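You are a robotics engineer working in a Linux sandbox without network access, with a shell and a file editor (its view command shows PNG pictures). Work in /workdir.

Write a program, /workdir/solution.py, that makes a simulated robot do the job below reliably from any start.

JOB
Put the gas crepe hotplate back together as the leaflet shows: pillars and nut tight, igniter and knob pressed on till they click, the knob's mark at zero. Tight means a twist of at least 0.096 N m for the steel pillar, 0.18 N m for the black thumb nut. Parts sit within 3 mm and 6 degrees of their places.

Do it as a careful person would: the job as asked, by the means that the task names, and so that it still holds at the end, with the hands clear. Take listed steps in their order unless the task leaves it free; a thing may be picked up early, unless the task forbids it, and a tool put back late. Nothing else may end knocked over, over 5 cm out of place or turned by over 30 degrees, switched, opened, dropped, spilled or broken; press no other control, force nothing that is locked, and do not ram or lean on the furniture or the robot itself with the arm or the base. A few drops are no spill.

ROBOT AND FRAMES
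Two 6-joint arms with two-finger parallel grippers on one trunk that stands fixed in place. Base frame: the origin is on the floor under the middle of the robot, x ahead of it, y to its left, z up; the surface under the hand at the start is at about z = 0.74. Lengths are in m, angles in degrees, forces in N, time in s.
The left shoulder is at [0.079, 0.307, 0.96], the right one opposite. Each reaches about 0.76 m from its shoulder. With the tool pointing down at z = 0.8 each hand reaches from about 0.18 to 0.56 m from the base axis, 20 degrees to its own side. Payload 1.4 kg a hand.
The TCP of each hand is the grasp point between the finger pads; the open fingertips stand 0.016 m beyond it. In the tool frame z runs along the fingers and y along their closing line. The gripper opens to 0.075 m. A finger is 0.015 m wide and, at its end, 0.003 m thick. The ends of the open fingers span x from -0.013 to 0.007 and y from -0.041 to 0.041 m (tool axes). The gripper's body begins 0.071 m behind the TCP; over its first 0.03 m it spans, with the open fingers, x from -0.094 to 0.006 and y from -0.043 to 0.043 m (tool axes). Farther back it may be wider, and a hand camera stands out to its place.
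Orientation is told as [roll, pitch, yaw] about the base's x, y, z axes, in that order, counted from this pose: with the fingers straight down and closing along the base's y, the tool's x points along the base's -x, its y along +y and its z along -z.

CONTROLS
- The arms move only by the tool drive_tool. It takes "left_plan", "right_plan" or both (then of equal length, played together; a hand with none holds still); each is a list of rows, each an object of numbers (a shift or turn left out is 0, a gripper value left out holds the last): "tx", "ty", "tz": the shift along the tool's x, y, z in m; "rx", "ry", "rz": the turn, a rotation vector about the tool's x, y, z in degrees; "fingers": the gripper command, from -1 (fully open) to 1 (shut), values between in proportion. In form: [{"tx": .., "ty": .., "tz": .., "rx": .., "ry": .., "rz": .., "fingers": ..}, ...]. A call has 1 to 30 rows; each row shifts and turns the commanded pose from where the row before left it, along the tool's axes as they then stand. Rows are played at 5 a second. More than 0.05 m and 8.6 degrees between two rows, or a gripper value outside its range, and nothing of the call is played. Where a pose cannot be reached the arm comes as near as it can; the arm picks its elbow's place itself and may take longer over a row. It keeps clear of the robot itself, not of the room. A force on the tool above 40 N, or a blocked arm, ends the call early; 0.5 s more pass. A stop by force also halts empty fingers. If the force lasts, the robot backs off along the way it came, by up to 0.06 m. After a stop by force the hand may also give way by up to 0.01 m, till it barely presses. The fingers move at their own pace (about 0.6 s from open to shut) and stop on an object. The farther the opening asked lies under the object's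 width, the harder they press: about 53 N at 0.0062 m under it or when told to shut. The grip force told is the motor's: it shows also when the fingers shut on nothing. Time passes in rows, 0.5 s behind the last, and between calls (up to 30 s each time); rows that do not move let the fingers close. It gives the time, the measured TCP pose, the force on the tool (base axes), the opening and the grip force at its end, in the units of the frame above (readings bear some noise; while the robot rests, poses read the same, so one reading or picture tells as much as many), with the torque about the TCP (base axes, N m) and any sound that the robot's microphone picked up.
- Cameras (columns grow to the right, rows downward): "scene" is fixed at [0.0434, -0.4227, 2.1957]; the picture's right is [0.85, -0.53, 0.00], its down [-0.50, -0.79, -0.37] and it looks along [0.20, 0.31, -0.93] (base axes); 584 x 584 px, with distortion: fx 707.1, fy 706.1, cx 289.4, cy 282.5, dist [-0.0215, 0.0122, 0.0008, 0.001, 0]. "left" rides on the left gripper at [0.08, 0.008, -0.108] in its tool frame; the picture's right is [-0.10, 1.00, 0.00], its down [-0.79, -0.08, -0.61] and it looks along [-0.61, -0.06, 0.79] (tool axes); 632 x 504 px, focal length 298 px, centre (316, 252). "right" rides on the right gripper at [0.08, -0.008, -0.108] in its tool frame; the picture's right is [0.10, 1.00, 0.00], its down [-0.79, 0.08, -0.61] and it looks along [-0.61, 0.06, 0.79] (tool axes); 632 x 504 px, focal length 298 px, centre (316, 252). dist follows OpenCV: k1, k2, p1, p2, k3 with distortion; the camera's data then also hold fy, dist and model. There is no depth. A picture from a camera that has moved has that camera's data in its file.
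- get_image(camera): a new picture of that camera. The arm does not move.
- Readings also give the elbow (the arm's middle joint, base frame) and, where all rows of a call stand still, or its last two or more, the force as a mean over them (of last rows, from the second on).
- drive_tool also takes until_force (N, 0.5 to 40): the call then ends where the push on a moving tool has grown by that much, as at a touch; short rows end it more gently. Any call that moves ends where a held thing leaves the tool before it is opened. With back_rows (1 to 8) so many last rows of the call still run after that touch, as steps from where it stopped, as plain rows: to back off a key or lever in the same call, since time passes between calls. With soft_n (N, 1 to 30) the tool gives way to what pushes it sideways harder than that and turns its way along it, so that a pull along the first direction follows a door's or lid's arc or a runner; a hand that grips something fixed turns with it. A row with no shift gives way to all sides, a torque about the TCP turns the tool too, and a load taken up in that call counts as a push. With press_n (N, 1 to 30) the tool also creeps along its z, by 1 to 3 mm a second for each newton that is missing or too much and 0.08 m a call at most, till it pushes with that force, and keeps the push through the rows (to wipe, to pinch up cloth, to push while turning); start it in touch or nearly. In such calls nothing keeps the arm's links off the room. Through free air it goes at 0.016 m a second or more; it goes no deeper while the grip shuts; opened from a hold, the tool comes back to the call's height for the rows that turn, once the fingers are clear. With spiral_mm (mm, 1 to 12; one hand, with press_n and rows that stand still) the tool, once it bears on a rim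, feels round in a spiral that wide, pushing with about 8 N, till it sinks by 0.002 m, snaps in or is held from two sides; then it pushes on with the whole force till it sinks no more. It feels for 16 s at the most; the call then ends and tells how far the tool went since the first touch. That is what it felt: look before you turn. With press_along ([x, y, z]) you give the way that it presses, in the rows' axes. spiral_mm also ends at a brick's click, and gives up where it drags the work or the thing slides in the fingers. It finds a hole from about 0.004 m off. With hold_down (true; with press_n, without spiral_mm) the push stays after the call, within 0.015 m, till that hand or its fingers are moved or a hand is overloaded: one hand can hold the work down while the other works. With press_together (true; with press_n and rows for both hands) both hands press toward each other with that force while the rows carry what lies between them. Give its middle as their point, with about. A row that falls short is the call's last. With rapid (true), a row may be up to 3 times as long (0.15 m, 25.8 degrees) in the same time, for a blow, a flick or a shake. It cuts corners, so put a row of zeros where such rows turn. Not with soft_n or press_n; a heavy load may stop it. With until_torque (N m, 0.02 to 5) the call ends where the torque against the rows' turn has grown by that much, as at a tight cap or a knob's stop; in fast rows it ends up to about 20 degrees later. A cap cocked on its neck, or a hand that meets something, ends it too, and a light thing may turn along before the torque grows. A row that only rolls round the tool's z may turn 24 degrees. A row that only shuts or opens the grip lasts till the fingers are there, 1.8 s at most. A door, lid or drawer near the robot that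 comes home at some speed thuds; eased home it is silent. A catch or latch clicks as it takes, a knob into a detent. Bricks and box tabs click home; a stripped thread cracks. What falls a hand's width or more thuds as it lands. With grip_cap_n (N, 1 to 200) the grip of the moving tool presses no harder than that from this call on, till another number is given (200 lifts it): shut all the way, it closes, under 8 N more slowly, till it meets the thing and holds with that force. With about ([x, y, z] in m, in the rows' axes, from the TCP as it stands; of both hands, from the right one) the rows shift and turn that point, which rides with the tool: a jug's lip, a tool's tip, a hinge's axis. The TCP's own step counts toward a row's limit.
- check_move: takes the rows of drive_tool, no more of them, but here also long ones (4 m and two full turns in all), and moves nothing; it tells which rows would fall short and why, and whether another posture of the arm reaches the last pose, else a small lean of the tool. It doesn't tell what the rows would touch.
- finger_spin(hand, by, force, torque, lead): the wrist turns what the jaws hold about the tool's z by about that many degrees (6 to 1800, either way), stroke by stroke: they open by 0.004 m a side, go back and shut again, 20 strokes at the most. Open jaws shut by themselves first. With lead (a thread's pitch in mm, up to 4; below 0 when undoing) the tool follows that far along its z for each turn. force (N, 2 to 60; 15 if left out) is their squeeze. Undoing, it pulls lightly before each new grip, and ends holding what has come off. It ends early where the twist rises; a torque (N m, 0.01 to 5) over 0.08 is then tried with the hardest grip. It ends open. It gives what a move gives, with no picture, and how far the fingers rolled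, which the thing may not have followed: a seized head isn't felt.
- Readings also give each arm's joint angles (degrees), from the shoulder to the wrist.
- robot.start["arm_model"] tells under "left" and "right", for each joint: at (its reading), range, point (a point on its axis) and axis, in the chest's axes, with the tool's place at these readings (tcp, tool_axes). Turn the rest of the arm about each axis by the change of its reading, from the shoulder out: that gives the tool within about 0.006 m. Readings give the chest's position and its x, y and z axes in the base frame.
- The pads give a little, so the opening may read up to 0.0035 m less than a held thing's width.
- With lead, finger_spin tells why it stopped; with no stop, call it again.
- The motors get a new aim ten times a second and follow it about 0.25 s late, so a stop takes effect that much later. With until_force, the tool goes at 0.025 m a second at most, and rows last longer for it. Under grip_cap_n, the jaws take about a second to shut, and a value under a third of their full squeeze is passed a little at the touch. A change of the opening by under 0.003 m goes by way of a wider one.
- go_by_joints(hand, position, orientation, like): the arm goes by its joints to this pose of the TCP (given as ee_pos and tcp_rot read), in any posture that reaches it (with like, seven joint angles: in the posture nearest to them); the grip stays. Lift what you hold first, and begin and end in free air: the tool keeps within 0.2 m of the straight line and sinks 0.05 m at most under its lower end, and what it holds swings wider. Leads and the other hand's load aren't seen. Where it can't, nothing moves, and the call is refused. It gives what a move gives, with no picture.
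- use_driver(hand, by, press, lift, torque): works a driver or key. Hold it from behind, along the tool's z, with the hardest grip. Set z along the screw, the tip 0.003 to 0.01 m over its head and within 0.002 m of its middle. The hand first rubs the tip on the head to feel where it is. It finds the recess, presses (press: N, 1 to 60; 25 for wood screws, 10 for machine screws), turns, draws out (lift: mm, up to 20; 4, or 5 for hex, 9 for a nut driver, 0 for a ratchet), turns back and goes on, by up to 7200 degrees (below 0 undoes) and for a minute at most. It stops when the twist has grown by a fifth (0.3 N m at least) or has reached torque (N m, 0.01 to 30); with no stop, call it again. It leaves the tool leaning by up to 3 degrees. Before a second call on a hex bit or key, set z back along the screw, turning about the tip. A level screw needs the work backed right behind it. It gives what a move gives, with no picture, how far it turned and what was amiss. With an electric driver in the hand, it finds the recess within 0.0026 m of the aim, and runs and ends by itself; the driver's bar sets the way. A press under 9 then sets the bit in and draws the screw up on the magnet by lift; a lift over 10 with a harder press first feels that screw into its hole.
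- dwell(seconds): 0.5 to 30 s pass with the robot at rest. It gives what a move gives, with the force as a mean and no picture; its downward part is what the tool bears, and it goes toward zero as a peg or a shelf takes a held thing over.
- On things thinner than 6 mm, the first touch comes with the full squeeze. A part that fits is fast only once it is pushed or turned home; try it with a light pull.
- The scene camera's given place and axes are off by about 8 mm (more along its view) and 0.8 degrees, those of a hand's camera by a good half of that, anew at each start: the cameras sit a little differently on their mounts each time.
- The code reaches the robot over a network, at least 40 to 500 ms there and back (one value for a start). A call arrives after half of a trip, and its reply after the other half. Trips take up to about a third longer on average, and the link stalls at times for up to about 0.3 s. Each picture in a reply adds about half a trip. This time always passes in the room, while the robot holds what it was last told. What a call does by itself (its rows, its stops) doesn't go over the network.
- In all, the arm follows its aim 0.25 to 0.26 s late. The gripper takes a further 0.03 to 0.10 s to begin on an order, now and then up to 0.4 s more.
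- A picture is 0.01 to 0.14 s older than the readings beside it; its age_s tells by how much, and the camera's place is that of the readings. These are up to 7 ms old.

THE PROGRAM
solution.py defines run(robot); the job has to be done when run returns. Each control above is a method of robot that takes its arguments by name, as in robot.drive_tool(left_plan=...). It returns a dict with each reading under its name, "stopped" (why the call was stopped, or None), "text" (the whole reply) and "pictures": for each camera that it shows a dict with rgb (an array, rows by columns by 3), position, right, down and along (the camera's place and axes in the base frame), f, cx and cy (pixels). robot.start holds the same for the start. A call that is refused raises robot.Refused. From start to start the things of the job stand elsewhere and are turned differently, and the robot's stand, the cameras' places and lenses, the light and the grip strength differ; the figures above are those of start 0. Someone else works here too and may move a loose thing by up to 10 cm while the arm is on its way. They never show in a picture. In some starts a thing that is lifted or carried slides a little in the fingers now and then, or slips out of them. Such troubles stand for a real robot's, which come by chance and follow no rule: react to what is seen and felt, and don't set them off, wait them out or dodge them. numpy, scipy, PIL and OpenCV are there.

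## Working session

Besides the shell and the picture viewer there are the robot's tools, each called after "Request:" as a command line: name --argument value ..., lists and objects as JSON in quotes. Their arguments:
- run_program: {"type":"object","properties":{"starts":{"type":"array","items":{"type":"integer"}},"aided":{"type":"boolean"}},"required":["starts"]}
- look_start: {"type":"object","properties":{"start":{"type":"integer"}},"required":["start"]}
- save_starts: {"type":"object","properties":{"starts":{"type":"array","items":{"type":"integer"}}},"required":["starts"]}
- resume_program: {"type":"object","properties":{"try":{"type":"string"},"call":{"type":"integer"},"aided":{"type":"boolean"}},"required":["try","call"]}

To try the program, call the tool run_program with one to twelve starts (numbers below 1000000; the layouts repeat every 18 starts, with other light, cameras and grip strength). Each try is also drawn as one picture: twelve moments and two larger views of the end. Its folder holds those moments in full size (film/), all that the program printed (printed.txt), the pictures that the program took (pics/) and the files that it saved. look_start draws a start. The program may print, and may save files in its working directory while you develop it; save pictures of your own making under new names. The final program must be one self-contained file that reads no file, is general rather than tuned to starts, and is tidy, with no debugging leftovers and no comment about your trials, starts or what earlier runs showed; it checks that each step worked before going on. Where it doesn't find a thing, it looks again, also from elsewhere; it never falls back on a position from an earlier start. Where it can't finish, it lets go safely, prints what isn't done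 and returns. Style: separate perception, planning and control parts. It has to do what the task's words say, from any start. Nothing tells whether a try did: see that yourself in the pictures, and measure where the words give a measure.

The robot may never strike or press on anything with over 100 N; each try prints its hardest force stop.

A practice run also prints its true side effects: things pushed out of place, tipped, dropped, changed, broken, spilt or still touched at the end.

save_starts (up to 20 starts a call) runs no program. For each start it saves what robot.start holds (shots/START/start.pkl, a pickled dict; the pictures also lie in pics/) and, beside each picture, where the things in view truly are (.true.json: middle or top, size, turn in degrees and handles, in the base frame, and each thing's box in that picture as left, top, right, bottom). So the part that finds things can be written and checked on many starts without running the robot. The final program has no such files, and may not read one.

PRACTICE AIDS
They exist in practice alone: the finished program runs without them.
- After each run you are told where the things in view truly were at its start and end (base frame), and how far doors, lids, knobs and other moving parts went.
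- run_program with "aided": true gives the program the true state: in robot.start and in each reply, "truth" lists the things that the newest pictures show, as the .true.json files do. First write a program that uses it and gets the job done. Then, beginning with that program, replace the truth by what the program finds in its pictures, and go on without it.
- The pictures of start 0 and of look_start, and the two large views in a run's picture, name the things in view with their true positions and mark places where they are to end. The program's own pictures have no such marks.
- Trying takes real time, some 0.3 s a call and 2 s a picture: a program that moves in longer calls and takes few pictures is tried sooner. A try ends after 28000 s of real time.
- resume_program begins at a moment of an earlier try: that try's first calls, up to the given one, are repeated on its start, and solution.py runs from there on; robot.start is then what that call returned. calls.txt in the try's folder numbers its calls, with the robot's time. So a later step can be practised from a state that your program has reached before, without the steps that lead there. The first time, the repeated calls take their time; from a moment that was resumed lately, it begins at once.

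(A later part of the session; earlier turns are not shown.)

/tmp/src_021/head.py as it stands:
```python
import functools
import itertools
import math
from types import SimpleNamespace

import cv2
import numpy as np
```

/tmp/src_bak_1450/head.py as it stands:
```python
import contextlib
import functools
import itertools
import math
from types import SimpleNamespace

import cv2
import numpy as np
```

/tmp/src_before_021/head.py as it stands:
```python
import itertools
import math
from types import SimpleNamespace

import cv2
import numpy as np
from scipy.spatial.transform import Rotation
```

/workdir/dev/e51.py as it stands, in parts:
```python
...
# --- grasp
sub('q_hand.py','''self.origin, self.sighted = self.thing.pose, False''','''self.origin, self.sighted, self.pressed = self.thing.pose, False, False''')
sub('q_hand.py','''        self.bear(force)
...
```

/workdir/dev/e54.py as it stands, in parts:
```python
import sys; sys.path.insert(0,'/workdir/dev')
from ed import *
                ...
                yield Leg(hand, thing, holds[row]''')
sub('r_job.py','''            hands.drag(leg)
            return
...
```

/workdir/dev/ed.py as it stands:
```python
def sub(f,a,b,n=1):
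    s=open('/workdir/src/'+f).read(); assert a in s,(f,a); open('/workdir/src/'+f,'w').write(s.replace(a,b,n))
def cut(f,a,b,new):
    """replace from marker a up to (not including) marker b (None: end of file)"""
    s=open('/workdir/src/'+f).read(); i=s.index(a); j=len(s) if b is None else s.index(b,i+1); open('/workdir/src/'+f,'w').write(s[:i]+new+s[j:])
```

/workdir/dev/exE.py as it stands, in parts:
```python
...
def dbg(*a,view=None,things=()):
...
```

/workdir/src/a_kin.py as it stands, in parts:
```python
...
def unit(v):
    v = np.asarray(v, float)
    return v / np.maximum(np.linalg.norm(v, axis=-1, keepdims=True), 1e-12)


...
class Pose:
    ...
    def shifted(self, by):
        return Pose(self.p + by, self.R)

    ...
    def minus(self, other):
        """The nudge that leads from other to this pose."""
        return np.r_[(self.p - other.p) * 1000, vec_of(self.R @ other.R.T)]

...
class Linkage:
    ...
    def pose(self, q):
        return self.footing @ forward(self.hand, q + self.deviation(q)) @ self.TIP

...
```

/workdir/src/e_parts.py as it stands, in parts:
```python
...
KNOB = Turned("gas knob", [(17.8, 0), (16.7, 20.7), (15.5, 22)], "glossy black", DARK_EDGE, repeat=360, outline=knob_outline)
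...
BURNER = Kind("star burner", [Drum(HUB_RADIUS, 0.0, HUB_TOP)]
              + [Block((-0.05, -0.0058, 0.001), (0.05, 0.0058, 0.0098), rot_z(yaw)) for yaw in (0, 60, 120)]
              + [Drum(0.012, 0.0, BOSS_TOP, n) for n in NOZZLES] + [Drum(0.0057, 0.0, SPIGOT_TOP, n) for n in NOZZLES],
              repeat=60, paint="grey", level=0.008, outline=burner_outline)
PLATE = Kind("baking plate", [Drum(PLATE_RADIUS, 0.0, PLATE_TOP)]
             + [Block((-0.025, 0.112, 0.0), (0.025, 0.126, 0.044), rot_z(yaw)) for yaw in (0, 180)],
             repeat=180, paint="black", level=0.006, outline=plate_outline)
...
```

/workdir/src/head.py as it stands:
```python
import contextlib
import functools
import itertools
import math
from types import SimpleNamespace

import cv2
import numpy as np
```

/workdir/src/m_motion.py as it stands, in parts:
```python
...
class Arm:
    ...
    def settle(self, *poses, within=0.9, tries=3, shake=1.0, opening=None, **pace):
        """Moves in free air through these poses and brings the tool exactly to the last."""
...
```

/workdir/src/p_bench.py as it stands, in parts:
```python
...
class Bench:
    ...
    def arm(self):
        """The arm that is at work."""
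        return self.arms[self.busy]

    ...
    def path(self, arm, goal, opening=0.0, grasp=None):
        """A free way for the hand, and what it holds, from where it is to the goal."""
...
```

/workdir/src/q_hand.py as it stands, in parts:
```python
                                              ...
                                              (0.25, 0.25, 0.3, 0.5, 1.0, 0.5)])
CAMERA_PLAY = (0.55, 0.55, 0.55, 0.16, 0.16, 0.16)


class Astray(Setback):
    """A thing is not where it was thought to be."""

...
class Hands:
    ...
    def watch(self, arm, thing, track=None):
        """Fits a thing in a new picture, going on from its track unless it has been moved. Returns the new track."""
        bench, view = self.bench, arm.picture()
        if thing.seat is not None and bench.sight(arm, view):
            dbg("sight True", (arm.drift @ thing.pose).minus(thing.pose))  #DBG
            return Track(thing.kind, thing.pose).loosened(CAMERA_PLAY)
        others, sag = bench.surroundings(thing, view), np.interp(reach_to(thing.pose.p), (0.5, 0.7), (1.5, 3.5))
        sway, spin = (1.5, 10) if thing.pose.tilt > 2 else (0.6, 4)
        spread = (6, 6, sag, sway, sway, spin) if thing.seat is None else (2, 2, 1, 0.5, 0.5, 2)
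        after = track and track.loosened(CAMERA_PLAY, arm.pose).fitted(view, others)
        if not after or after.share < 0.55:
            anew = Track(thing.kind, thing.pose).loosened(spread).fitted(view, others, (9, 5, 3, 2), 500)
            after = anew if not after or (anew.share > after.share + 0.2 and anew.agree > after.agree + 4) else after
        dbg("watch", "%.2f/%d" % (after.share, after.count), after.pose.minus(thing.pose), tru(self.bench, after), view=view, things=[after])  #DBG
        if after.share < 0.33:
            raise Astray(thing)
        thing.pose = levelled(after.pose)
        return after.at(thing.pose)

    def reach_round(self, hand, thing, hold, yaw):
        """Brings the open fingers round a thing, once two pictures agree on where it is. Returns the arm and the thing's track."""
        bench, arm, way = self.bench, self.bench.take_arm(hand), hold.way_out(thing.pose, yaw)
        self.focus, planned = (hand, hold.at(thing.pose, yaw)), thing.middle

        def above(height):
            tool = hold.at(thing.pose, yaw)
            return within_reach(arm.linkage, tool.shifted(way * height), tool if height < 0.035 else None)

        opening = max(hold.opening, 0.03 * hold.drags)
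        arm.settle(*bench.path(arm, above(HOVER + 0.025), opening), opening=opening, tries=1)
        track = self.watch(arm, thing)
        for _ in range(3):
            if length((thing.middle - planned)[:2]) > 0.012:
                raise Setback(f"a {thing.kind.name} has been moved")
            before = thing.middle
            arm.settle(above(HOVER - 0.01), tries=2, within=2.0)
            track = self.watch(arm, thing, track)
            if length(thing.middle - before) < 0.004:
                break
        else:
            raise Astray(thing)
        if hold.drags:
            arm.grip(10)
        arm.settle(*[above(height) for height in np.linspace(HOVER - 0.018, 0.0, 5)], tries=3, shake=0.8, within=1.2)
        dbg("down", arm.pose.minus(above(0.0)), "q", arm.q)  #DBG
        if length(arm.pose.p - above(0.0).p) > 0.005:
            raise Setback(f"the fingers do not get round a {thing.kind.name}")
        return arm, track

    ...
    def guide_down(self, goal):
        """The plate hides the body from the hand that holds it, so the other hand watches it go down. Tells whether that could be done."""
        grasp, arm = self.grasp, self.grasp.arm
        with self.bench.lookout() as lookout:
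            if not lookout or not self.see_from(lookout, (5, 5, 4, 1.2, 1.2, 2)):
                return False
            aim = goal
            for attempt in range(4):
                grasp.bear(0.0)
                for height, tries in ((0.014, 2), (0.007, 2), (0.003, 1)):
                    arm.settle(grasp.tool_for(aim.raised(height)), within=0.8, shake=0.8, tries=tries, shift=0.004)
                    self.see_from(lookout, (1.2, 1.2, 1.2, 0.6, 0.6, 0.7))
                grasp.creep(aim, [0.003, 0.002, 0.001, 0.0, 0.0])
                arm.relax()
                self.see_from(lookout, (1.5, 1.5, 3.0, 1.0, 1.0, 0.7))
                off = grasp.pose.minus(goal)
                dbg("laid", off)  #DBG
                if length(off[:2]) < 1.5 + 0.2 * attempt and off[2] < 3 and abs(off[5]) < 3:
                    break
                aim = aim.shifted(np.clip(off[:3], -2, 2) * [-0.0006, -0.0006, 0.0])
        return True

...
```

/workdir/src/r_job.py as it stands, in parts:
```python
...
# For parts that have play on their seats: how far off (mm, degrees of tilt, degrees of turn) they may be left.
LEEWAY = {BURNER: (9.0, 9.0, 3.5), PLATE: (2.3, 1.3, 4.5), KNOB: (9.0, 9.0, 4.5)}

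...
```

```bash
cd /workdir/dev; python3 - <<'EOF'
import sys; sys.path.insert(0,'/workdir/dev')
from ed import *
sub('r_job.py','LEEWAY = {BURNER: (9.0, 9.0, 3.5), PLATE: (2.3, 1.3, 4.5), KNOB: (9.0, 9.0, 4.5)}','LEEWAY = {BURNER: (9.0, 9.0, 2.0), PLATE: (2.3, 1.3, 4.5), KNOB: (9.0, 9.0, 5.5)}')
sub('q_hand.py','''        if after.share < 0.33:
            raise Astray(thing)''','''        if after.share < (0.33 if thing.seat is None else 0.2):
            raise Astray(thing)''')
sub('q_hand.py','''        dbg("down", arm.pose''','''        if arm.pose.p[2] < above(0.0).p[2] - 0.003:
            arm.settle(above(0.0), tries=3, shake=0.8, within=2.0)
        dbg("down", arm.pose''')
sub('q_hand.py','''            aim = goal
            for attempt in range(4):''','''            aim, creep = goal, unit((arm.pose.p - grasp.pose.p) * [1, 1, 0]) * PLATE_CREEP
            aim = goal.shifted(-2 * creep)
            for attempt in range(4):''')
sub('q_hand.py','''            aim, creep = goal, unit(''','''            creep = unit(''')
sub('q_hand.py','''                off = grasp.pose.minus(goal)
                dbg("laid"''','''                off = grasp.pose.shifted(creep).minus(goal)
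                dbg("laid"''')
sub('q_hand.py','''CAMERA_PLAY = (''','''
# How far the plate moves toward the hand that holds it as it is laid down, and again as it is let go.
PLATE_CREEP = 0.0006
CAMERA_PLAY = (''')
sub('q_hand.py','''
# How far the plate moves toward the hand that holds it as it is laid down, and again as it is let go.
PLATE_CREEP = 0.0006
CAMERA_PLAY = (0.55, 0.55, 0.55, 0.16, 0.16, 0.16)
''','''CAMERA_PLAY = (0.55, 0.55, 0.55, 0.16, 0.16, 0.16)

# How far the plate moves toward the hand that holds it as it is laid down, and again as it is let go.
PLATE_CREEP = 0.0006
''')
EOF
sed -n 1,30p ../src/q_hand.py; grep -n "def guide_down" -A26 ../src/q_hand.py; grep -n "def minus" -A5 ../src/a_kin.py; grep -h "== baking" ../runs/02[346]_*/trace.txt | awk '{print $6,$7}' | sort | uniq -c
```

```text
# ======================================================================================
# Control: picking up, fitting, pressing and tightening
# ======================================================================================

HOVER = 0.05
WEIGHTS = {PLATE: 7.0, BURNER: 4.0}
SLACK = {PLATE: 2.5, BURNER: 1.5, SHIELD: 0.7}

# For each threaded kind: the least turn (degrees) that it needs, and the twist (N m) that it is given.
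THREADS = {PILLAR: (1000, 0.108), NUT: (2000, 0.2)}
THREAD_GRIP, TOUCH, DABS = 42, 2.0, 12

# How a part may shift in the fingers: as they close, when a tall one rides up in them, when it slides, and when it lies still.
CLOSING, RIDING, SLIDING, RESTING = np.array([(1.0, 0.7, 0.5, 1, 2, 1), (1.2, 0.7, 3.5, 1, 1.5, 1), (2.5, 0.7, 6, 1.5, 5, 1.5),
                                              (0.25, 0.25, 0.3, 0.5, 1.0, 0.5)])
CAMERA_PLAY = (0.55, 0.55, 0.55, 0.16, 0.16, 0.16)

# How far the plate moves toward the hand that holds it as it is laid down, and again as it is let go.
PLATE_CREEP = 0.0006


class Astray(Setback):
    """A thing is not where it was thought to be."""

    def __init__(self, thing):
        super().__init__(f"a {thing.kind.name} is not where it was")
        self.thing = thing


class Grasp:
335:    def guide_down(self, goal):
336-        """The plate hides the body from the hand that holds it, so the other hand watches it go down. Tells whether that could be done."""
337-        grasp, arm = self.grasp, self.grasp.arm
338-        with self.bench.lookout() as lookout:
339-            if not lookout or not self.see_from(lookout, (5, 5, 4, 1.2, 1.2, 2)):
340-                return False
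341-            creep = unit((arm.pose.p - grasp.pose.p) * [1, 1, 0]) * PLATE_CREEP
342-            aim = goal.shifted(-2 * creep)
343-            for attempt in range(4):
344-                grasp.bear(0.0)
345-                for height, tries in ((0.014, 2), (0.007, 2), (0.003, 1)):
346-                    arm.settle(grasp.tool_for(aim.raised(height)), within=0.8, shake=0.8, tries=tries, shift=0.004)
347-                    self.see_from(lookout, (1.2, 1.2, 1.2, 0.6, 0.6, 0.7))
348-                grasp.creep(aim, [0.003, 0.002, 0.001, 0.0, 0.0])
349-                arm.relax()
350-                self.see_from(lookout, (1.5, 1.5, 3.0, 1.0, 1.0, 0.7))
351-                off = grasp.pose.shifted(creep).minus(goal)
352-                dbg("laid", off)  #DBG
353-                if length(off[:2]) < 1.5 + 0.2 * attempt and off[2] < 3 and abs(off[5]) < 3:
354-                    break
355-                aim = aim.shifted(np.clip(off[:3], -2, 2) * [-0.0006, -0.0006, 0.0])
356-        return True
357-
358-    def place(self, goal, seated):
359-        """Carries the held part over its goal and lowers it till it sits. Returns where the goal proved to be."""
360-        grasp, kind = self.grasp, self.grasp.thing.kind
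361-        arm, peg = grasp.arm, FITS[kind][0] if seated else 0.0
108:    def minus(self, other):
109-        """The nudge that leads from other to this pose."""
110-        return np.r_[(self.p - other.p) * 1000, vec_of(self.R @ other.R.T)]
111-
112-    def blend(self, other, t):
113-        return self.nudged(other.minus(self) * t)
      1 left False
     40 left True
      6 right True
```

```bash
cd /workdir; cat src/a_kin.py | sed -n 1,176p; sed -n 219,230p src/a_kin.py; cat src/b_vision.py
```

```text
# ======================================================================================
# Geometry and kinematics
# ======================================================================================

UP = np.array([0.0, 0.0, 1.0])
TOOL_DOWN = np.diag([-1.0, 1.0, -1.0])
HANDS = ("left", "right")
SIDE = {"left": 1.0, "right": -1.0}
OTHER = {"left": "right", "right": "left"}
JOINT_RANGE = np.array([[-148, 173], [-88, 118], [2, 175], [-88, 88], [2, 178], [-118, 118]], float)
UPPER_ARM = 0.264
FOREARM = np.array([0.245, 0.0, 0.06])
FOREARM_LENGTH = float(np.linalg.norm(FOREARM))
FOREARM_BEND = math.degrees(math.atan2(FOREARM[2], FOREARM[0]))
WRIST_LINK = 0.074
WRIST_TO_TCP = np.array([0.044, 0.0, 0.1664])
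MAX_OPENING = 0.075


def rot_x(deg):
    c, s = math.cos(math.radians(deg)), math.sin(math.radians(deg))
    return np.array([[1, 0, 0], [0, c, -s], [0, s, c]])


def rot_y(deg):
    c, s = math.cos(math.radians(deg)), math.sin(math.radians(deg))
    return np.array([[c, 0, s], [0, 1, 0], [-s, 0, c]])


def rot_z(deg):
    c, s = math.cos(math.radians(deg)), math.sin(math.radians(deg))
    return np.array([[c, -s, 0], [s, c, 0], [0, 0, 1]])


def rot_vec(deg):
    """Rotation matrix of a rotation vector given in degrees."""
    return cv2.Rodrigues(np.radians(np.asarray(deg, float)))[0]


def vec_of(R):
    """Rotation vector, in degrees, of a rotation matrix."""
    axis = np.array([R[2, 1] - R[1, 2], R[0, 2] - R[2, 0], R[1, 0] - R[0, 1]]) / 2
    sine, cosine = length(axis), (np.trace(R) - 1) / 2
    if sine < 1e-4 and cosine < 0:
        return np.degrees(cv2.Rodrigues(R)[0].ravel())
    return axis * math.degrees(math.atan2(sine, cosine)) / max(sine, 1e-12)


def unit(v):
    v = np.asarray(v, float)
    return v / np.maximum(np.linalg.norm(v, axis=-1, keepdims=True), 1e-12)


def length(v):
    return float(np.linalg.norm(v))


def wrap(deg, period=360.0):
    return (deg + period / 2) % period - period / 2


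def heading(v):
    return math.degrees(math.atan2(v[1], v[0]))


def bearing(deg):
    return np.array([math.cos(math.radians(deg)), math.sin(math.radians(deg)), 0.0])


def angle_between(a, b):
    return math.degrees(math.acos(float(np.clip(unit(a) @ unit(b), -1, 1))))


def turn_onto(a, b):
    """The smallest rotation that takes direction a to direction b."""
    return rot_vec(unit(np.cross(a, b)) * angle_between(a, b))


class Pose:
    """A rigid transform: position p and axes R."""

    def __init__(self, p=(0.0, 0.0, 0.0), R=None):
        self.p = np.array(p, float)
        self.R = np.eye(3) if R is None else np.array(R, float)

    def __matmul__(self, other):
        return Pose(self.p + self.R @ other.p, self.R @ other.R)

    def inv(self):
        return Pose(-self.R.T @ self.p, self.R.T)

    def apply(self, points):
        return np.asarray(points, float) @ self.R.T + self.p

    def shifted(self, by):
        return Pose(self.p + by, self.R)

    def raised(self, by):
        return Pose(self.p + UP * by, self.R)

    def turned(self, R, about):
        return Pose(about + R @ (self.p - about), R @ self.R)

    def nudged(self, x):
        """Shifted by x[:3] (mm) and turned by x[3:] (degrees), both in the parent's axes."""
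        return Pose(self.p + np.asarray(x[:3]) / 1000, rot_vec(x[3:6]) @ self.R)

    def minus(self, other):
        """The nudge that leads from other to this pose."""
        return np.r_[(self.p - other.p) * 1000, vec_of(self.R @ other.R.T)]

    def blend(self, other, t):
        return self.nudged(other.minus(self) * t)

    @property
    def yaw(self):
        return heading(self.R[:, 0])

    @property
    def tilt(self):
        return angle_between(self.R[:, 2], UP)

    @property
    def lies(self):
        return 45 < self.tilt < 135


def arm_base(hand):
    return np.array([0.06, 0.3 * SIDE[hand], 0.96])


def outward(hand, point):
    """The level direction from an arm's base to a point."""
    return unit((point - arm_base(hand)) * [1, 1, 0])


def leaned_out(hand, pose, deg):
    """The pose, turned about its origin so that what is above it comes nearer to the arm's base."""
    return pose.turned(rot_vec(np.cross(outward(hand, pose.p), UP) * deg), pose.p)


def nearest_hand(point):
    return "left" if point[1] > 0 else "right"


def forward(hand, q):
    """The tool's pose for six joint angles."""
    s = SIDE[hand]
    swivel = rot_z(-s * q[0])
    elbow = arm_base(hand) + swivel[:, 0] * 0.02 + swivel @ rot_y(q[1])[:, 2] * UPPER_ARM
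    knuckle = elbow + swivel @ rot_y(q[1] + q[2] - 90) @ FOREARM
    pitched = swivel @ rot_y(q[1] + q[2] + q[3] - 180)
    R = pitched @ rot_x(s * (q[4] - 90)) @ rot_z(s * q[5]) @ TOOL_DOWN
    return Pose(knuckle - pitched[:, 2] * WRIST_LINK + R @ WRIST_TO_TCP, R)


def inverse(hand, tool):
    """Joint angles (elbow up) for a tool pose; a pose too far off gives the stretched arm."""
    s = SIDE[hand]
    w = tool.p - tool.R @ WRIST_TO_TCP - arm_base(hand)
    swivel = heading(w)
    M = rot_z(-swivel) @ tool.R @ TOOL_DOWN
    pitch = math.degrees(math.atan2(M[0, 2], M[2, 2]))
    lean = -math.degrees(math.asin(float(np.clip(M[1, 2], -1, 1))))
    roll = math.degrees(math.atan2(M[1, 0], M[1, 1]))
    ahead = math.hypot(w[0], w[1]) - 0.02 + WRIST_LINK * math.sin(math.radians(pitch))
    above = w[2] + WRIST_LINK * math.cos(math.radians(pitch))
    c = (ahead ** 2 + above ** 2 - UPPER_ARM ** 2 - FOREARM_LENGTH ** 2) / (2 * UPPER_ARM * FOREARM_LENGTH)
    c = min(1.0, max(-1.0, c))
    bend = math.acos(c)
    q2 = math.degrees(math.atan2(ahead, above)
                      - math.atan2(FOREARM_LENGTH * math.sin(bend), UPPER_ARM + FOREARM_LENGTH * c))
    q3 = math.degrees(bend) + FOREARM_BEND
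    return np.array([-s * swivel, q2, q3, pitch + 180 - q2 - q3, 90 + s * lean, s * roll])



def read_pose(reply, hand):
    roll, pitch, yaw = reply[hand + "_tcp_rot"]
    return Pose(reply[hand + "_ee_pos"], rot_z(yaw) @ rot_y(pitch) @ rot_x(roll) @ TOOL_DOWN)


def tool_axes(yaw, lean=0.0):
    """Axes of a tool whose fingers lean by so many degrees from straight down toward the heading yaw."""
    return rot_z(yaw) @ rot_y(-lean) @ TOOL_DOWN

# ======================================================================================
# Perception: pictures, outlines and edge fitting
# ======================================================================================

def nearest_rotation(M):
    u, _, vt = np.linalg.svd(M)
    return u @ vt


def stated_mount(hand):
    """The hand camera in its tool frame, as the robot's data state it."""
    s = SIDE[hand]
    axes = np.array([[-0.0975 * s, 0.99525, 0.0], [-0.78715, -0.0771 * s, -0.612], [-0.6091, -0.0597 * s, 0.7909]])
    return Pose([0.0798, 0.00783 * s, -0.10836 + 0.00023 * s], nearest_rotation(axes.T))


MOUNT = {hand: stated_mount(hand) for hand in HANDS}

# Pictures are held as brightness, red minus blue, and red minus green. An edge style is a
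# weight for each of these, and whether the weighted value must fall from inside to outside.
CHANNELS = np.array([[1 / 3, 1 / 3, 1 / 3], [1, 0, -1], [1, -1, 0]], np.float32)
ANY_EDGE = (1.0, 0.8, 0.8, 0)
HUE_EDGE = (0.25, 1.0, 1.0, 0)
BRIGHT_EDGE = (1.0, 0.0, 0.0, 1)
DARK_EDGE = (-1.0, 0.0, 0.0, 1)
BRASS_EDGE = (-0.3, 1.0, 0.0, 1)
RED_EDGE = (-0.3, 0.0, 1.0, 1)
BLUE_EDGE = (0.0, -1.0, 0.0, 1)
BLUE_HOLE = (0.0, 1.0, 0.0, 1)
GREY_EDGE = (0.0, -1.0, -0.5, 1)


class View:
    """One hand-camera picture with the joint readings at which it was taken.

    The advance is how far the camera is stated to sit ahead of its usual place, along its line of view."""

    def __init__(self, picture, hand, opening, advance=0.0):
        self.hand, self.opening = hand, opening
        self.rgb = np.asarray(picture["rgb"], np.uint8)
        self.height, self.width = self.rgb.shape[:2]
        self.f, self.centre = float(picture["f"]), np.array([picture["cx"], picture["cy"]], float) - 0.5
        axes = nearest_rotation(np.array([picture["right"], picture["down"], picture["along"]], float).T)
        self.camera = Pose(picture["position"], axes)
        self.q = inverse(hand, self.camera @ Pose(-UP * advance) @ MOUNT[hand].inv())
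        self.clear = np.ones((self.height, self.width), np.uint8)

    @functools.lru_cache(maxsize=7)
    def channels(self, width):
        """The picture's channels, blurred to suit edges that are sought within so many pixels."""
        image = cv2.transform(np.float32(self.rgb), CHANNELS)
        return cv2.GaussianBlur(image, (0, 0), 0.7 if width <= 1.5 else math.hypot(0.7, width / 3))

    def pixels(self, points):
        """Pixels of points given in the camera's axes."""
        return points[..., :2] / np.maximum(points[..., 2:], 0.01) * self.f + self.centre

    def project(self, points):
        return self.pixels((np.asarray(points, float) - self.camera.p) @ self.camera.R)

    def rays(self, uv):
        xy = (np.asarray(uv, float) - self.centre) / self.f
        return np.concatenate([xy, np.ones_like(xy[..., :1])], -1) @ self.camera.R.T

    def on_level(self, uv, z):
        """Where the rays through these pixels meet the level plane at height z."""
        d = self.rays(uv)
        return self.camera.p + d * ((z - self.camera.p[2]) / np.minimum(d[..., 2:], -1e-3))

    def shows(self, uv):
        u, v = np.rint(uv[..., 0]).astype(int), np.rint(uv[..., 1]).astype(int)
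        inside = (u > 1) & (v > 1) & (u < self.width - 2) & (v < self.height - 2)
        return inside & (self.clear[np.clip(v, 0, self.height - 1), np.clip(u, 0, self.width - 1)] > 0)

    def sample(self, uv, width=1):
        flat = np.ascontiguousarray(uv, np.float32).reshape(-1, 2)
        count = len(flat)
        flat = np.pad(flat, ((0, -count % 1024 if count else 1024), (0, 0))).reshape(-1, 1024, 2)
        values = cv2.remap(self.channels(max(width, 1.5)), flat, None, cv2.INTER_LINEAR, borderMode=cv2.BORDER_REPLICATE)
        return values.reshape(-1, 3)[:count].reshape(*uv.shape[:-1], 3)

    def cover(self, points, margin=2):
        """Marks the hull of these points (camera axes) as hidden."""
        hull = cv2.convexHull(np.rint(np.clip(self.pixels(points), -3000, 3000)).astype(np.int32))
        cv2.fillConvexPoly(self.clear, hull, 0)
        cv2.polylines(self.clear, [hull], True, 0, 2 * margin + 1)


class Outline:
    """Edge samples of a shape: points, tangents, outward directions and edge styles."""

    def __init__(self, points, tangents, outward, style):
        self.points = np.asarray(points, float).reshape(-1, 3)
        self.tangents = np.broadcast_to(tangents, self.points.shape)
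        self.outward = np.broadcast_to(outward, self.points.shape)
        self.style = np.broadcast_to(np.asarray(style, np.float32), (len(self.points), 4))

    def __add__(self, other):
        return Outline(*(np.concatenate(pair) for pair in zip(self.fields(), other.fields())))

    def __len__(self):
        return len(self.points)

    def fields(self):
        return self.points, self.tangents, self.outward, self.style

    def where(self, keep):
        return Outline(*(field[keep] for field in self.fields()))

    def moved(self, pose):
        return Outline(pose.apply(self.points), self.tangents @ pose.R.T, self.outward @ pose.R.T, self.style)


def joined(outlines):
    return Outline(*(np.concatenate(fields) for fields in zip(*(o.fields() for o in outlines))))


def circle(radius, z, style, count, start=0.0, end=360.0, centre=(0.0, 0.0)):
    a = np.radians(start + (end - start) * (np.arange(count) + 0.5) / count)
    radial = np.stack([np.cos(a), np.sin(a), 0 * a], 1)
    return Outline(radial * radius + [centre[0], centre[1], z], np.cross(UP, radial), radial, style)


def segment(a, b, outward, style, count):
    a, b = np.asarray(a, float), np.asarray(b, float)
    t = (np.arange(count)[:, None] + 0.5) / count
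    return Outline(a + (b - a) * t, unit(b - a), outward, style)


def polygon(corners, z, style, count):
    """A level polygon, its corners listed counter-clockwise."""
    corners = np.c_[corners, np.full(len(corners), z)]
    return joined([segment(a, b, np.cross(b - a, UP), style, count)
                   for a, b in zip(corners, np.roll(corners, -1, 0))])


def facing_arc(eye, radius, centre=(0.0, 0.0)):
    """Heading and half width of the side of an upright cylinder that the eye sees."""
    d = eye[:2] - np.asarray(centre)
    return heading(d), math.degrees(math.acos(min(1.0, radius / max(length(d), 1e-6))))


def flanks(eye, radius, low, high, style, count, centre=(0.0, 0.0)):
    """The two straight silhouette lines of an upright cylinder."""
    toward, half = facing_arc(eye, radius, centre)
    lines = []
    for n in (bearing(toward - half), bearing(toward + half)):
        foot = n * radius + [centre[0], centre[1], 0]
        lines.append(segment(foot + UP * low, foot + UP * high, n, style, count))
    return joined(lines)


def rod(eye, a, b, radius, style, count):
    """The two silhouette lines of a thin round rod from a to b."""
    a, b = np.asarray(a, float), np.asarray(b, float)
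    n = unit(np.cross(b - a, eye - a))
    return joined([segment(a + n * s * radius, b + n * s * radius, n * s, style, count) for s in (-1, 1)])


def edge_normals(view, outline):
    """Pixels and outward picture normals of an outline given in the camera's axes."""
    uv = view.pixels(outline.points)
    along = unit(view.pixels(outline.points + outline.tangents * 1e-4) - uv)
    normal = along[..., ::-1] * [1, -1]
    out = view.pixels(outline.points + unit(outline.outward) * 1e-4) - uv
    return uv, normal * np.where((normal * out).sum(-1, keepdims=True) < 0, -1, 1)


def edge_strength(step, style):
    """Strength of colour steps (inside minus outside) for each sample's style."""
    weighted = step * style[..., :3]
    return np.where(style[..., 3] > 0, np.maximum(weighted.sum(-1), 0), np.sqrt((weighted ** 2).sum(-1)))


class Edges:
    """Edges found in a view beside the samples of an outline."""

    def __init__(self, view, outline, to_camera, reach):
        seen = outline.moved(to_camera)
        uv, normal = edge_normals(view, seen)
        keep = view.shows(uv) & (seen.points[:, 2] > 0.02)
        uv, normal, style = uv[keep], normal[keep], outline.style[keep]
        steps = np.arange(-reach - 1, reach + 1.01, 0.5)
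        line = uv[:, None] + normal[:, None] * steps[:, None]
        side = (normal[:, ::-1] * [1, -1])[:, None] * 1.2
        profile = (view.sample(line) + view.sample(line + side) + view.sample(line - side)) / 3
        strength = edge_strength(profile[:, :-2] - profile[:, 2:], style[:, None]) * view.shows(line[:, 1:-1])
        inner = strength[:, 1:-1]
        peaks = inner * (inner >= strength[:, :-2]) * (inner >= strength[:, 2:])
        best = np.argmax(peaks * np.exp(-0.7 * (steps[2:-2] / reach) ** 2), 1)
        rows = np.arange(len(uv))
        before, at, after = (strength[rows, best + k] for k in range(3))
        offset = steps[2:-2][best] + 0.25 * np.clip((before - after) / np.minimum(before - 2 * at + after, -1e-6), -1, 1)
        self.view, self.kept = view, keep
        self.points, self.normal = outline.points[keep], normal
        self.found = uv + normal * offset[:, None]
        self.weight = np.clip((peaks[rows, best] - 1.5) / 5.0, 0, 1)

    def misses(self, to_camera):
        return ((self.view.pixels(to_camera.apply(self.points)) - self.found) * self.normal).sum(1)

    def support(self, to_camera, within=1.0, swell=0.0):
        """How many samples lie on a clear edge."""
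        return float((self.weight * (np.abs(self.misses(to_camera) + swell) < within)).sum())


def fit_edges(sights, x, mean, spread, reaches, noise=0.6, swell=lambda x: 0.0):
    """Fits parameters x so that outlines lie on the edges of their views.

    A sight is (view, outline for an eye, camera-from-shape pose for parameters). The prior is
    mean and spread. Returns the parameters, the information of the edges alone, and the number
    of samples that agree and that were in sight."""
    x, spread = np.array(x, float), np.asarray(spread, float)
    prior = np.diag(1 / spread ** 2)
    for reach in reaches:
        found = [(Edges(view, outline(place(x).inv().p), place(x), reach), place) for view, outline, place in sights]
        weight = np.concatenate([edges.weight for edges, _ in found])

        def misses(at):
            return np.concatenate([edges.misses(place(at)) for edges, place in found]) + swell(at)

        r = misses(x)
        J = np.stack([(misses(x + step) - r) / 0.01 for step in np.eye(len(x)) * 0.01], 1)
        dx = np.zeros(len(x))
        for scale in np.geomspace(reach / 1.5, max(reach / 6, 0.45), 6):
            w = weight / (1 + ((r + J @ dx) / scale) ** 2) ** 2 / max(noise, scale) ** 2
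            information = J.T @ (J * w[:, None])
            dx = -np.linalg.solve(information + prior, J.T @ (w * r) + prior @ (x - mean))
        x = x + dx
    agree = sum(edges.support(place(x), 1.0, swell(x)) for edges, place in found)
    return x, information, agree, len(weight)


def edge_score(view, uv, normal, style, width, full):
    """For each sample, 0 to 1: is there an edge within about width pixels? NaN where hidden."""
    step = view.sample(uv - normal * width, width) - view.sample(uv + normal * width, width)
    return np.where(view.shows(uv), np.minimum(edge_strength(step, style) / full, 1), np.nan)


def placement_scores(view, outline, poses, width, unseen=0.3, full=14.0):
    """Mean edge score of an outline at each of many camera-from-shape poses."""
    if not len(outline):
        return np.zeros(len(poses))
    R, p = np.array([pose.R for pose in poses]), np.array([pose.p for pose in poses])
    seen = SimpleNamespace(points=outline.points @ R.transpose(0, 2, 1) + p[:, None],
                           tangents=outline.tangents @ R.transpose(0, 2, 1),
                           outward=outline.outward @ R.transpose(0, 2, 1))
    uv, normal = edge_normals(view, seen)
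    return np.nan_to_num(edge_score(view, uv, normal, outline.style, width, full), nan=unseen).mean(1)
```

```bash
cd /workdir; ls; ls dev | head -150; wc -l src/*.py; cat dev/build.py; cat dev/names.py
```

```text
dev
pics
runs
shots
solution.py
src
start0
view
build.py
common.py
d1.py
d2.py
d3.py
d4.py
data.py
e1.py
e2.py
e3.py
e4.py
e40.py
e5.py
e50.py
e51.py
e52.py
e53.py
e54.py
e6.py
ed.py
ex1.py
ex2.py
ex3.py
exA.py
exB.py
exC.py
exD.py
exE.py
exF.py
exG.py
exlib.py
f.sh
fake.py
fake2.py
fing.py
fing2.py
fit1.py
g1.pkl
g1.py
g2.py
g3.pkl
g3.py
g4.py
g5.py
g6.py
geo0.py
geo1.py
geo2.py
geo3.py
geo4.py
geo5.py
geo6.py
geo7.py
geo8.py
geo9.py
k1.py
k2.py
kin.py
kin0.py
lay.py
layouts.py
lg.py
load.py
mode.py
names.py
notes.py
p1.py
p10.py
p11.py
p12.py
p13.py
p14.py
p14o.py
p15.py
p16.py
p17.py
p18.py
p19.py
p2.py
p20.py
p3.py
p4.py
p5.py
p6.py
p7.py
p8.py
p9.py
pnp0.py
pnp1.py
prep.py
pv.py
q1.py
q2.py
q3.py
q4.py
r1.py
r2.py
r3.py
rec.py
replay.py
s1.py
t1.py
t2.py
t3.py
t4.py
t5.py
t6.py
t7.py
t8.py
t_cal.py
tr.py
v1.py
v2.py
v3.py
w1.py
x1.py
x10.py
x11.py
x12.py
x13.py
x14.py
x15.py
x2.py
x3.py
x4.py
x5.py
x6.py
x7.py
x8.py
x9.py
y1.py
z1.py
z10.py
z11.py
z12.py
z13.py
z14.py
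z15.py
z16.py
z17.py
z18.py
z19.py
z2.py
z20.py
z21.py
z22.py
z3.py
z30.py
z31.py
z32.py
   228 src/a_kin.py
   250 src/b_vision.py
   122 src/c_shapes.py
   203 src/d_calib.py
   235 src/e_parts.py
   369 src/f_find.py
    70 src/g_track.py
     9 src/head.py
   190 src/k_space.py
   332 src/l_plan.py
   191 src/m_motion.py
   268 src/p_bench.py
   474 src/q_hand.py
   214 src/r_job.py
  3155 total
import sys,glob
parts=['/workdir/src/head.py']+sorted(glob.glob('/workdir/src/[a-y]_*.py'))+['/workdir/dev/'+a for a in sys.argv[1:]]
open('/workdir/solution.py','w').write('\n\n'.join(open(p).read().strip('\n')+'\n' for p in parts))
"""undefined globals, unused globals, and attribute names that are never defined"""
import ast,symtable,builtins,sys,re
src=open(sys.argv[1] if len(sys.argv)>1 else '/workdir/solution.py').read()
top=symtable.symtable(src,'s','exec'); G={s.get_name() for s in top.get_symbols() if s.is_assigned() or s.is_imported() or s.is_namespace()}
used=set()
def walk(t):
    for s in t.get_symbols():
        if s.is_referenced() and (s.is_global() or t is top):
            used.add(s.get_name())
            if s.get_name() not in G and not hasattr(builtins,s.get_name()): print('undefined',s.get_name(),'in',t.get_name())
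        if t.get_type()=='function' and s.is_local() and not s.is_referenced() and not s.is_parameter() and not s.get_name().startswith(('_','.')) and not any(s.get_name() in [x.get_name() for x in c.get_symbols() if x.is_free()] for c in t.get_children()): print('unused local',s.get_name(),'in',t.get_name())
    for c in t.get_children(): walk(c)
walk(top); print('unused globals',sorted(G-used-{'run'}))
tree=ast.parse(src); defs={n.name for n in ast.walk(tree) if isinstance(n,ast.FunctionDef)}
st={n.attr for n in ast.walk(tree) if isinstance(n,ast.Attribute) and isinstance(n.ctx,ast.Store)}|{k.arg for n in ast.walk(tree) if isinstance(n,ast.Call) for k in n.keywords}|{t.id for c in ast.walk(tree) if isinstance(c,ast.ClassDef) for a in c.body if isinstance(a,ast.Assign) for t in ast.walk(a) if isinstance(t,ast.Name)}
ld={n.attr for n in ast.walk(tree) if isinstance(n,ast.Attribute) and isinstance(n.ctx,ast.Load) and not (isinstance(n.value,ast.Name) and n.value.id in('np','cv2','math','itertools','os','pickle','functools','heapq'))}
print('attrs not defined here',sorted(ld-defs-st))
meth={n.name for c in ast.walk(tree) if isinstance(c,ast.ClassDef) for n in c.body if isinstance(n,ast.FunctionDef) and not n.name.startswith('__')}
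print('unused methods',sorted(meth-ld)); print('stored, never read',sorted({n.attr for n in ast.walk(tree) if isinstance(n,ast.Attribute) and isinstance(n.ctx,ast.Store)}-ld))
```

```bash
cd /workdir; cat src/head.py; grep -n "DBG" src/*.py | cut -c1-220; cat dev/fake2.py
```

```text
import contextlib
import functools
import itertools
import math
from types import SimpleNamespace

import cv2
import numpy as np

src/d_calib.py:177:            dbg("learn", first, len(fitted), len(views))  #DBG
src/f_find.py:129:    dbg("ends", [evidence(guess) for guess in guesses], [likelihood(guess) for guess in guesses], guesses[0].middle * 1000, guesses[0].pose.R[:, 2])  #DBG
src/f_find.py:358:                dbg("fallen", thing.middle * 1000, "T%.0f c%.2f s%.2f m%.2f" % (thing.pose.tilt, contrast, share, thing.merit))  #DBG
src/m_motion.py:145:            dbg("turn stop", str(stop)[22:80])  #DBG
src/m_motion.py:155:    def twist(self, point):  #DBG
src/m_motion.py:156:        force, moment = (np.array(self.reply[self.hand + key]) for key in ("_wrist_force", "_moment"))  #DBG
src/m_motion.py:157:        return float((moment + np.cross(self.pose.p - point, force))[2])  #DBG
src/m_motion.py:184:            dbg("retake", shift * 1000, view.q - self.q)  #DBG
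src/p_bench.py:107:            dbg("!! look", short, pose.p)  #DBG
src/p_bench.py:110:            dbg("!! look blocked", pose.p)  #DBG
src/p_bench.py:149:                dbg("calibrate", hand, len(views), calibration.arm_state(hand))  #DBG
src/p_bench.py:180:            dbg("chart", len(self.things), [thing.kind.name for thing in doubtful].__repr__())  #DBG
src/p_bench.py:202:            for view in filter(None, views): dbg("examine", tru(self, thing), thing.pose.tilt, view=view, things=[thing])  #DBG
src/p_bench.py:214:            dbg("body", fitted, len(views), calibration.body.p * 1000, calibration.body.yaw)  #DBG
src/p_bench.py:245:                if found: dbg("confirm", found.middle * 1000, found.pose.tilt, share, tru(self, found), view=fresh[0], things=[found])  #DBG
src/p_bench.py:264:        dbg("search", kind.name, len(views), found.pose.p * 1000, found.pose.tilt, tru(self, found))  #DBG
src/q_hand.py:91:        dbg("in hand", "%.2f|%.2f/%d" % (still.share, moved.share, moved.count), (pivot.inv() @ after.pose).minus(pivot.inv() @ before.pose), "SLID" * int(slid), "apart %.1f rise %.1f" % (apart, rise), v
src/q_hand.py:108:            dbg("sight True", (arm.drift @ thing.pose).minus(thing.pose))  #DBG
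src/q_hand.py:117:        dbg("watch", "%.2f/%d" % (after.share, after.count), after.pose.minus(thing.pose), tru(self.bench, after), view=view, things=[after])  #DBG
src/q_hand.py:150:        dbg("down", arm.pose.minus(above(0.0)), "q", arm.q)  #DBG
src/q_hand.py:159:        dbg("centre", "%.2f/%d" % (after.share, after.count), after.pose.minus(thing.pose), view=view, things=[after])  #DBG
src/q_hand.py:171:        dbg("grip", "%.1f" % (arm.opening * 1000), arm.reply[arm.hand + "_gripper_force"])  #DBG
src/q_hand.py:186:        dbg("lifted", arm.pose.minus(start.raised(0.03)), arm.reply[arm.hand + "_wrist_force"])  #DBG
src/q_hand.py:208:        dbg("drag from", arm.pose.minus(start), arm.reply[arm.hand + "_wrist_force"])  #DBG
src/q_hand.py:209:        dbg("pic", view=arm.picture(), things=[thing])  #DBG
src/q_hand.py:211:        dbg("drag to", arm.pose.minus(start), shift * 1000, arm.reply[arm.hand + "_wrist_force"])  #DBG
src/q_hand.py:213:        dbg("pic", view=arm.picture(), things=[thing])  #DBG
src/q_hand.py:226:            dbg("slide", force, "%.2f" % come, arm.pose.minus(start), arm.reply[arm.hand + "_wrist_force"])  #DBG
src/q_hand.py:239:        dbg("turned burner", arm.pose.minus(end), end.minus(start))  #DBG
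src/q_hand.py:253:        if seated: dbg("sight", matched, "drift", (grasp.arm.drift @ goal).minus(goal), "part", grasp.pose.minus(goal), tru(bench, Thing(grasp.thing.kind, grasp.pose)))  #DBG
src/q_hand.py:255:        if grasp.slant: dbg("slant", grasp.slant)  #DBG
src/q_hand.py:257:            if not bench.seated(BURNER): return goal, seen  #DBG
src/q_hand.py:269:            dbg("burner", "%.2f/%d" % (seen.share, seen.count), seen.pose.minus(burner.pose), "yaw %.1f" % wrap(seen.pose.yaw - self.bench.calibration.body.yaw), tru(self.bench, seen), view=view, things
src/q_hand.py:281:            dbg("lower %.1f" % (aimed * 1000), grasp.pose.minus(goal), grasp.arm.sounds)  #DBG
src/q_hand.py:284:                dbg("bear", grasp.pose.minus(goal), grasp.arm.sounds)  #DBG
src/q_hand.py:302:            dbg("dab", aim[:2] * 1000, (aim + lag)[:2] * 1000, grasp.pose.minus(goal)[:3])  #DBG
src/q_hand.py:305:            dbg("  pressed", grasp.pose.minus(goal), grasp.arm.sounds)  #DBG
src/q_hand.py:318:        dbg("!! stuck")  #DBG
src/q_hand.py:329:        dbg("lookout", matched, "%.2f/%d" % (seen.share, seen.count), seen.pose.minus(grasp.pose), "off", seen.pose.minus(self.bench.calibration.body @ SEATS[PLATE][0])[:5], tru(self.bench, seen), view=
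src/q_hand.py:352:                dbg("laid", off)  #DBG
src/q_hand.py:379:            dbg("over", grasp.pose.minus(goal), "q", arm.q)  #DBG
src/q_hand.py:398:                dbg("press", force, grasp.pose.minus(goal), arm.sounds)  #DBG
src/q_hand.py:411:        dbg("strokes", hand, first, last, angle_between(hold.tool.R[:, 2], -UP))  #DBG
src/q_hand.py:444:            dbg("stroke", "%.0f" % thing.screwed, stopped, doubts, "%.2f" % arm.twist(thing.pose.p), arm.pose.minus(stroke[reached]), "%.1f" % (arm.opening * 1000), arm.reply[arm.hand + "_gripper_force"
src/q_hand.py:466:                dbg("check", matched, "%.2f/%d" % (seen.share, seen.count), seen.pose.minus(thing.pose), tru(bench, seen), view=view, things=[seen])  #DBG
src/q_hand.py:471:            dbg("!! not seen")  #DBG
src/r_job.py:42:        dbg("==", kind.name, leg.hand, leg.final, "drag" * leg.hold.drags, "cost %.1f" % leg.cost, "lean %.0f/%.0f" % tuple(angle_between(leg.hold.at(p, leg.yaw).R[:, 2], -UP) for p in (thing.pose, leg.go
src/r_job.py:87:        if burner is None: return None  #DBG
src/r_job.py:103:                dbg("== turn burner", leg.hand, leg.goal.minus(leg.thing.pose), leg.cost)  #DBG
src/r_job.py:163:            dbg("== body", leg.hand, leg.cost, (leg.goal.p - leg.thing.pose.p) * 1000)  #DBG
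src/r_job.py:178:                dbg("!!", setback)  #DBG
src/r_job.py:179:                if not isinstance(setback, Setback): import traceback; dbg("!! BUG", traceback.format_exc())  #DBG
src/r_job.py:180:                if self.bench.robot.t > DBG.limit: raise Setback("dev time")  #DBG
src/r_job.py:186:        dev_plan(self)  #DBG
src/r_job.py:189:            if kind in DBG.skip: continue  #DBG
src/r_job.py:191:                if self.bench.robot.t > DBG.limit: raise Setback("dev time")  #DBG
from fake import *
import fake
job,B,b=setup(13); log=[]
def q(*a,**k):
    if a[0] in('==','strokes','== turn burner','!!','!! stuck','drag to','== FLIP') : print(R.n,'%.0f'%R.t,*[np.round(x,1) if isinstance(x,np.ndarray) else x for x in a])
common.dbg=q
for kind,seats in SEATS.items():
    if kind is NUT: break
    for t,s in zip([t for t in B.things if t.kind is kind],seats): t.pose=b@s; t.seat=s
cnt=[0]
def fitted(self,*a,**k):
    p=self.pose
    if self.kind is BURNER and cnt[0]<1: cnt[0]+=1; p=p@Pose(R=rot_z(9))
    t=self.at(p); t.agree,t.count=80,90; return t
Track.fitted=fitted; Calibration.sight_body=lambda *a,**k:True
Bench.find_anew=lambda s,t:t
Grasp.firm=property(lambda s:True)
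Hands.lower=lambda s,g:0.0
old=Arm.turn
def turn(s,*p,torque):
    if B.seated(NUT).screwed>2100: return True
    return old(s,*p,torque=torque)
Arm.turn=turn
R.held=.027; job.mount(NUT,SEATS[NUT][0]); print('nut done',B.seated(NUT).fast)
R.held=.025; job.mount(CAP,SEATS[CAP][0])
def press(s,g,h,f): s.arm.sounds+='click'; return 0
Grasp.press=press
R.held=.035; job.mount(KNOB,SEATS[KNOB][0])
```

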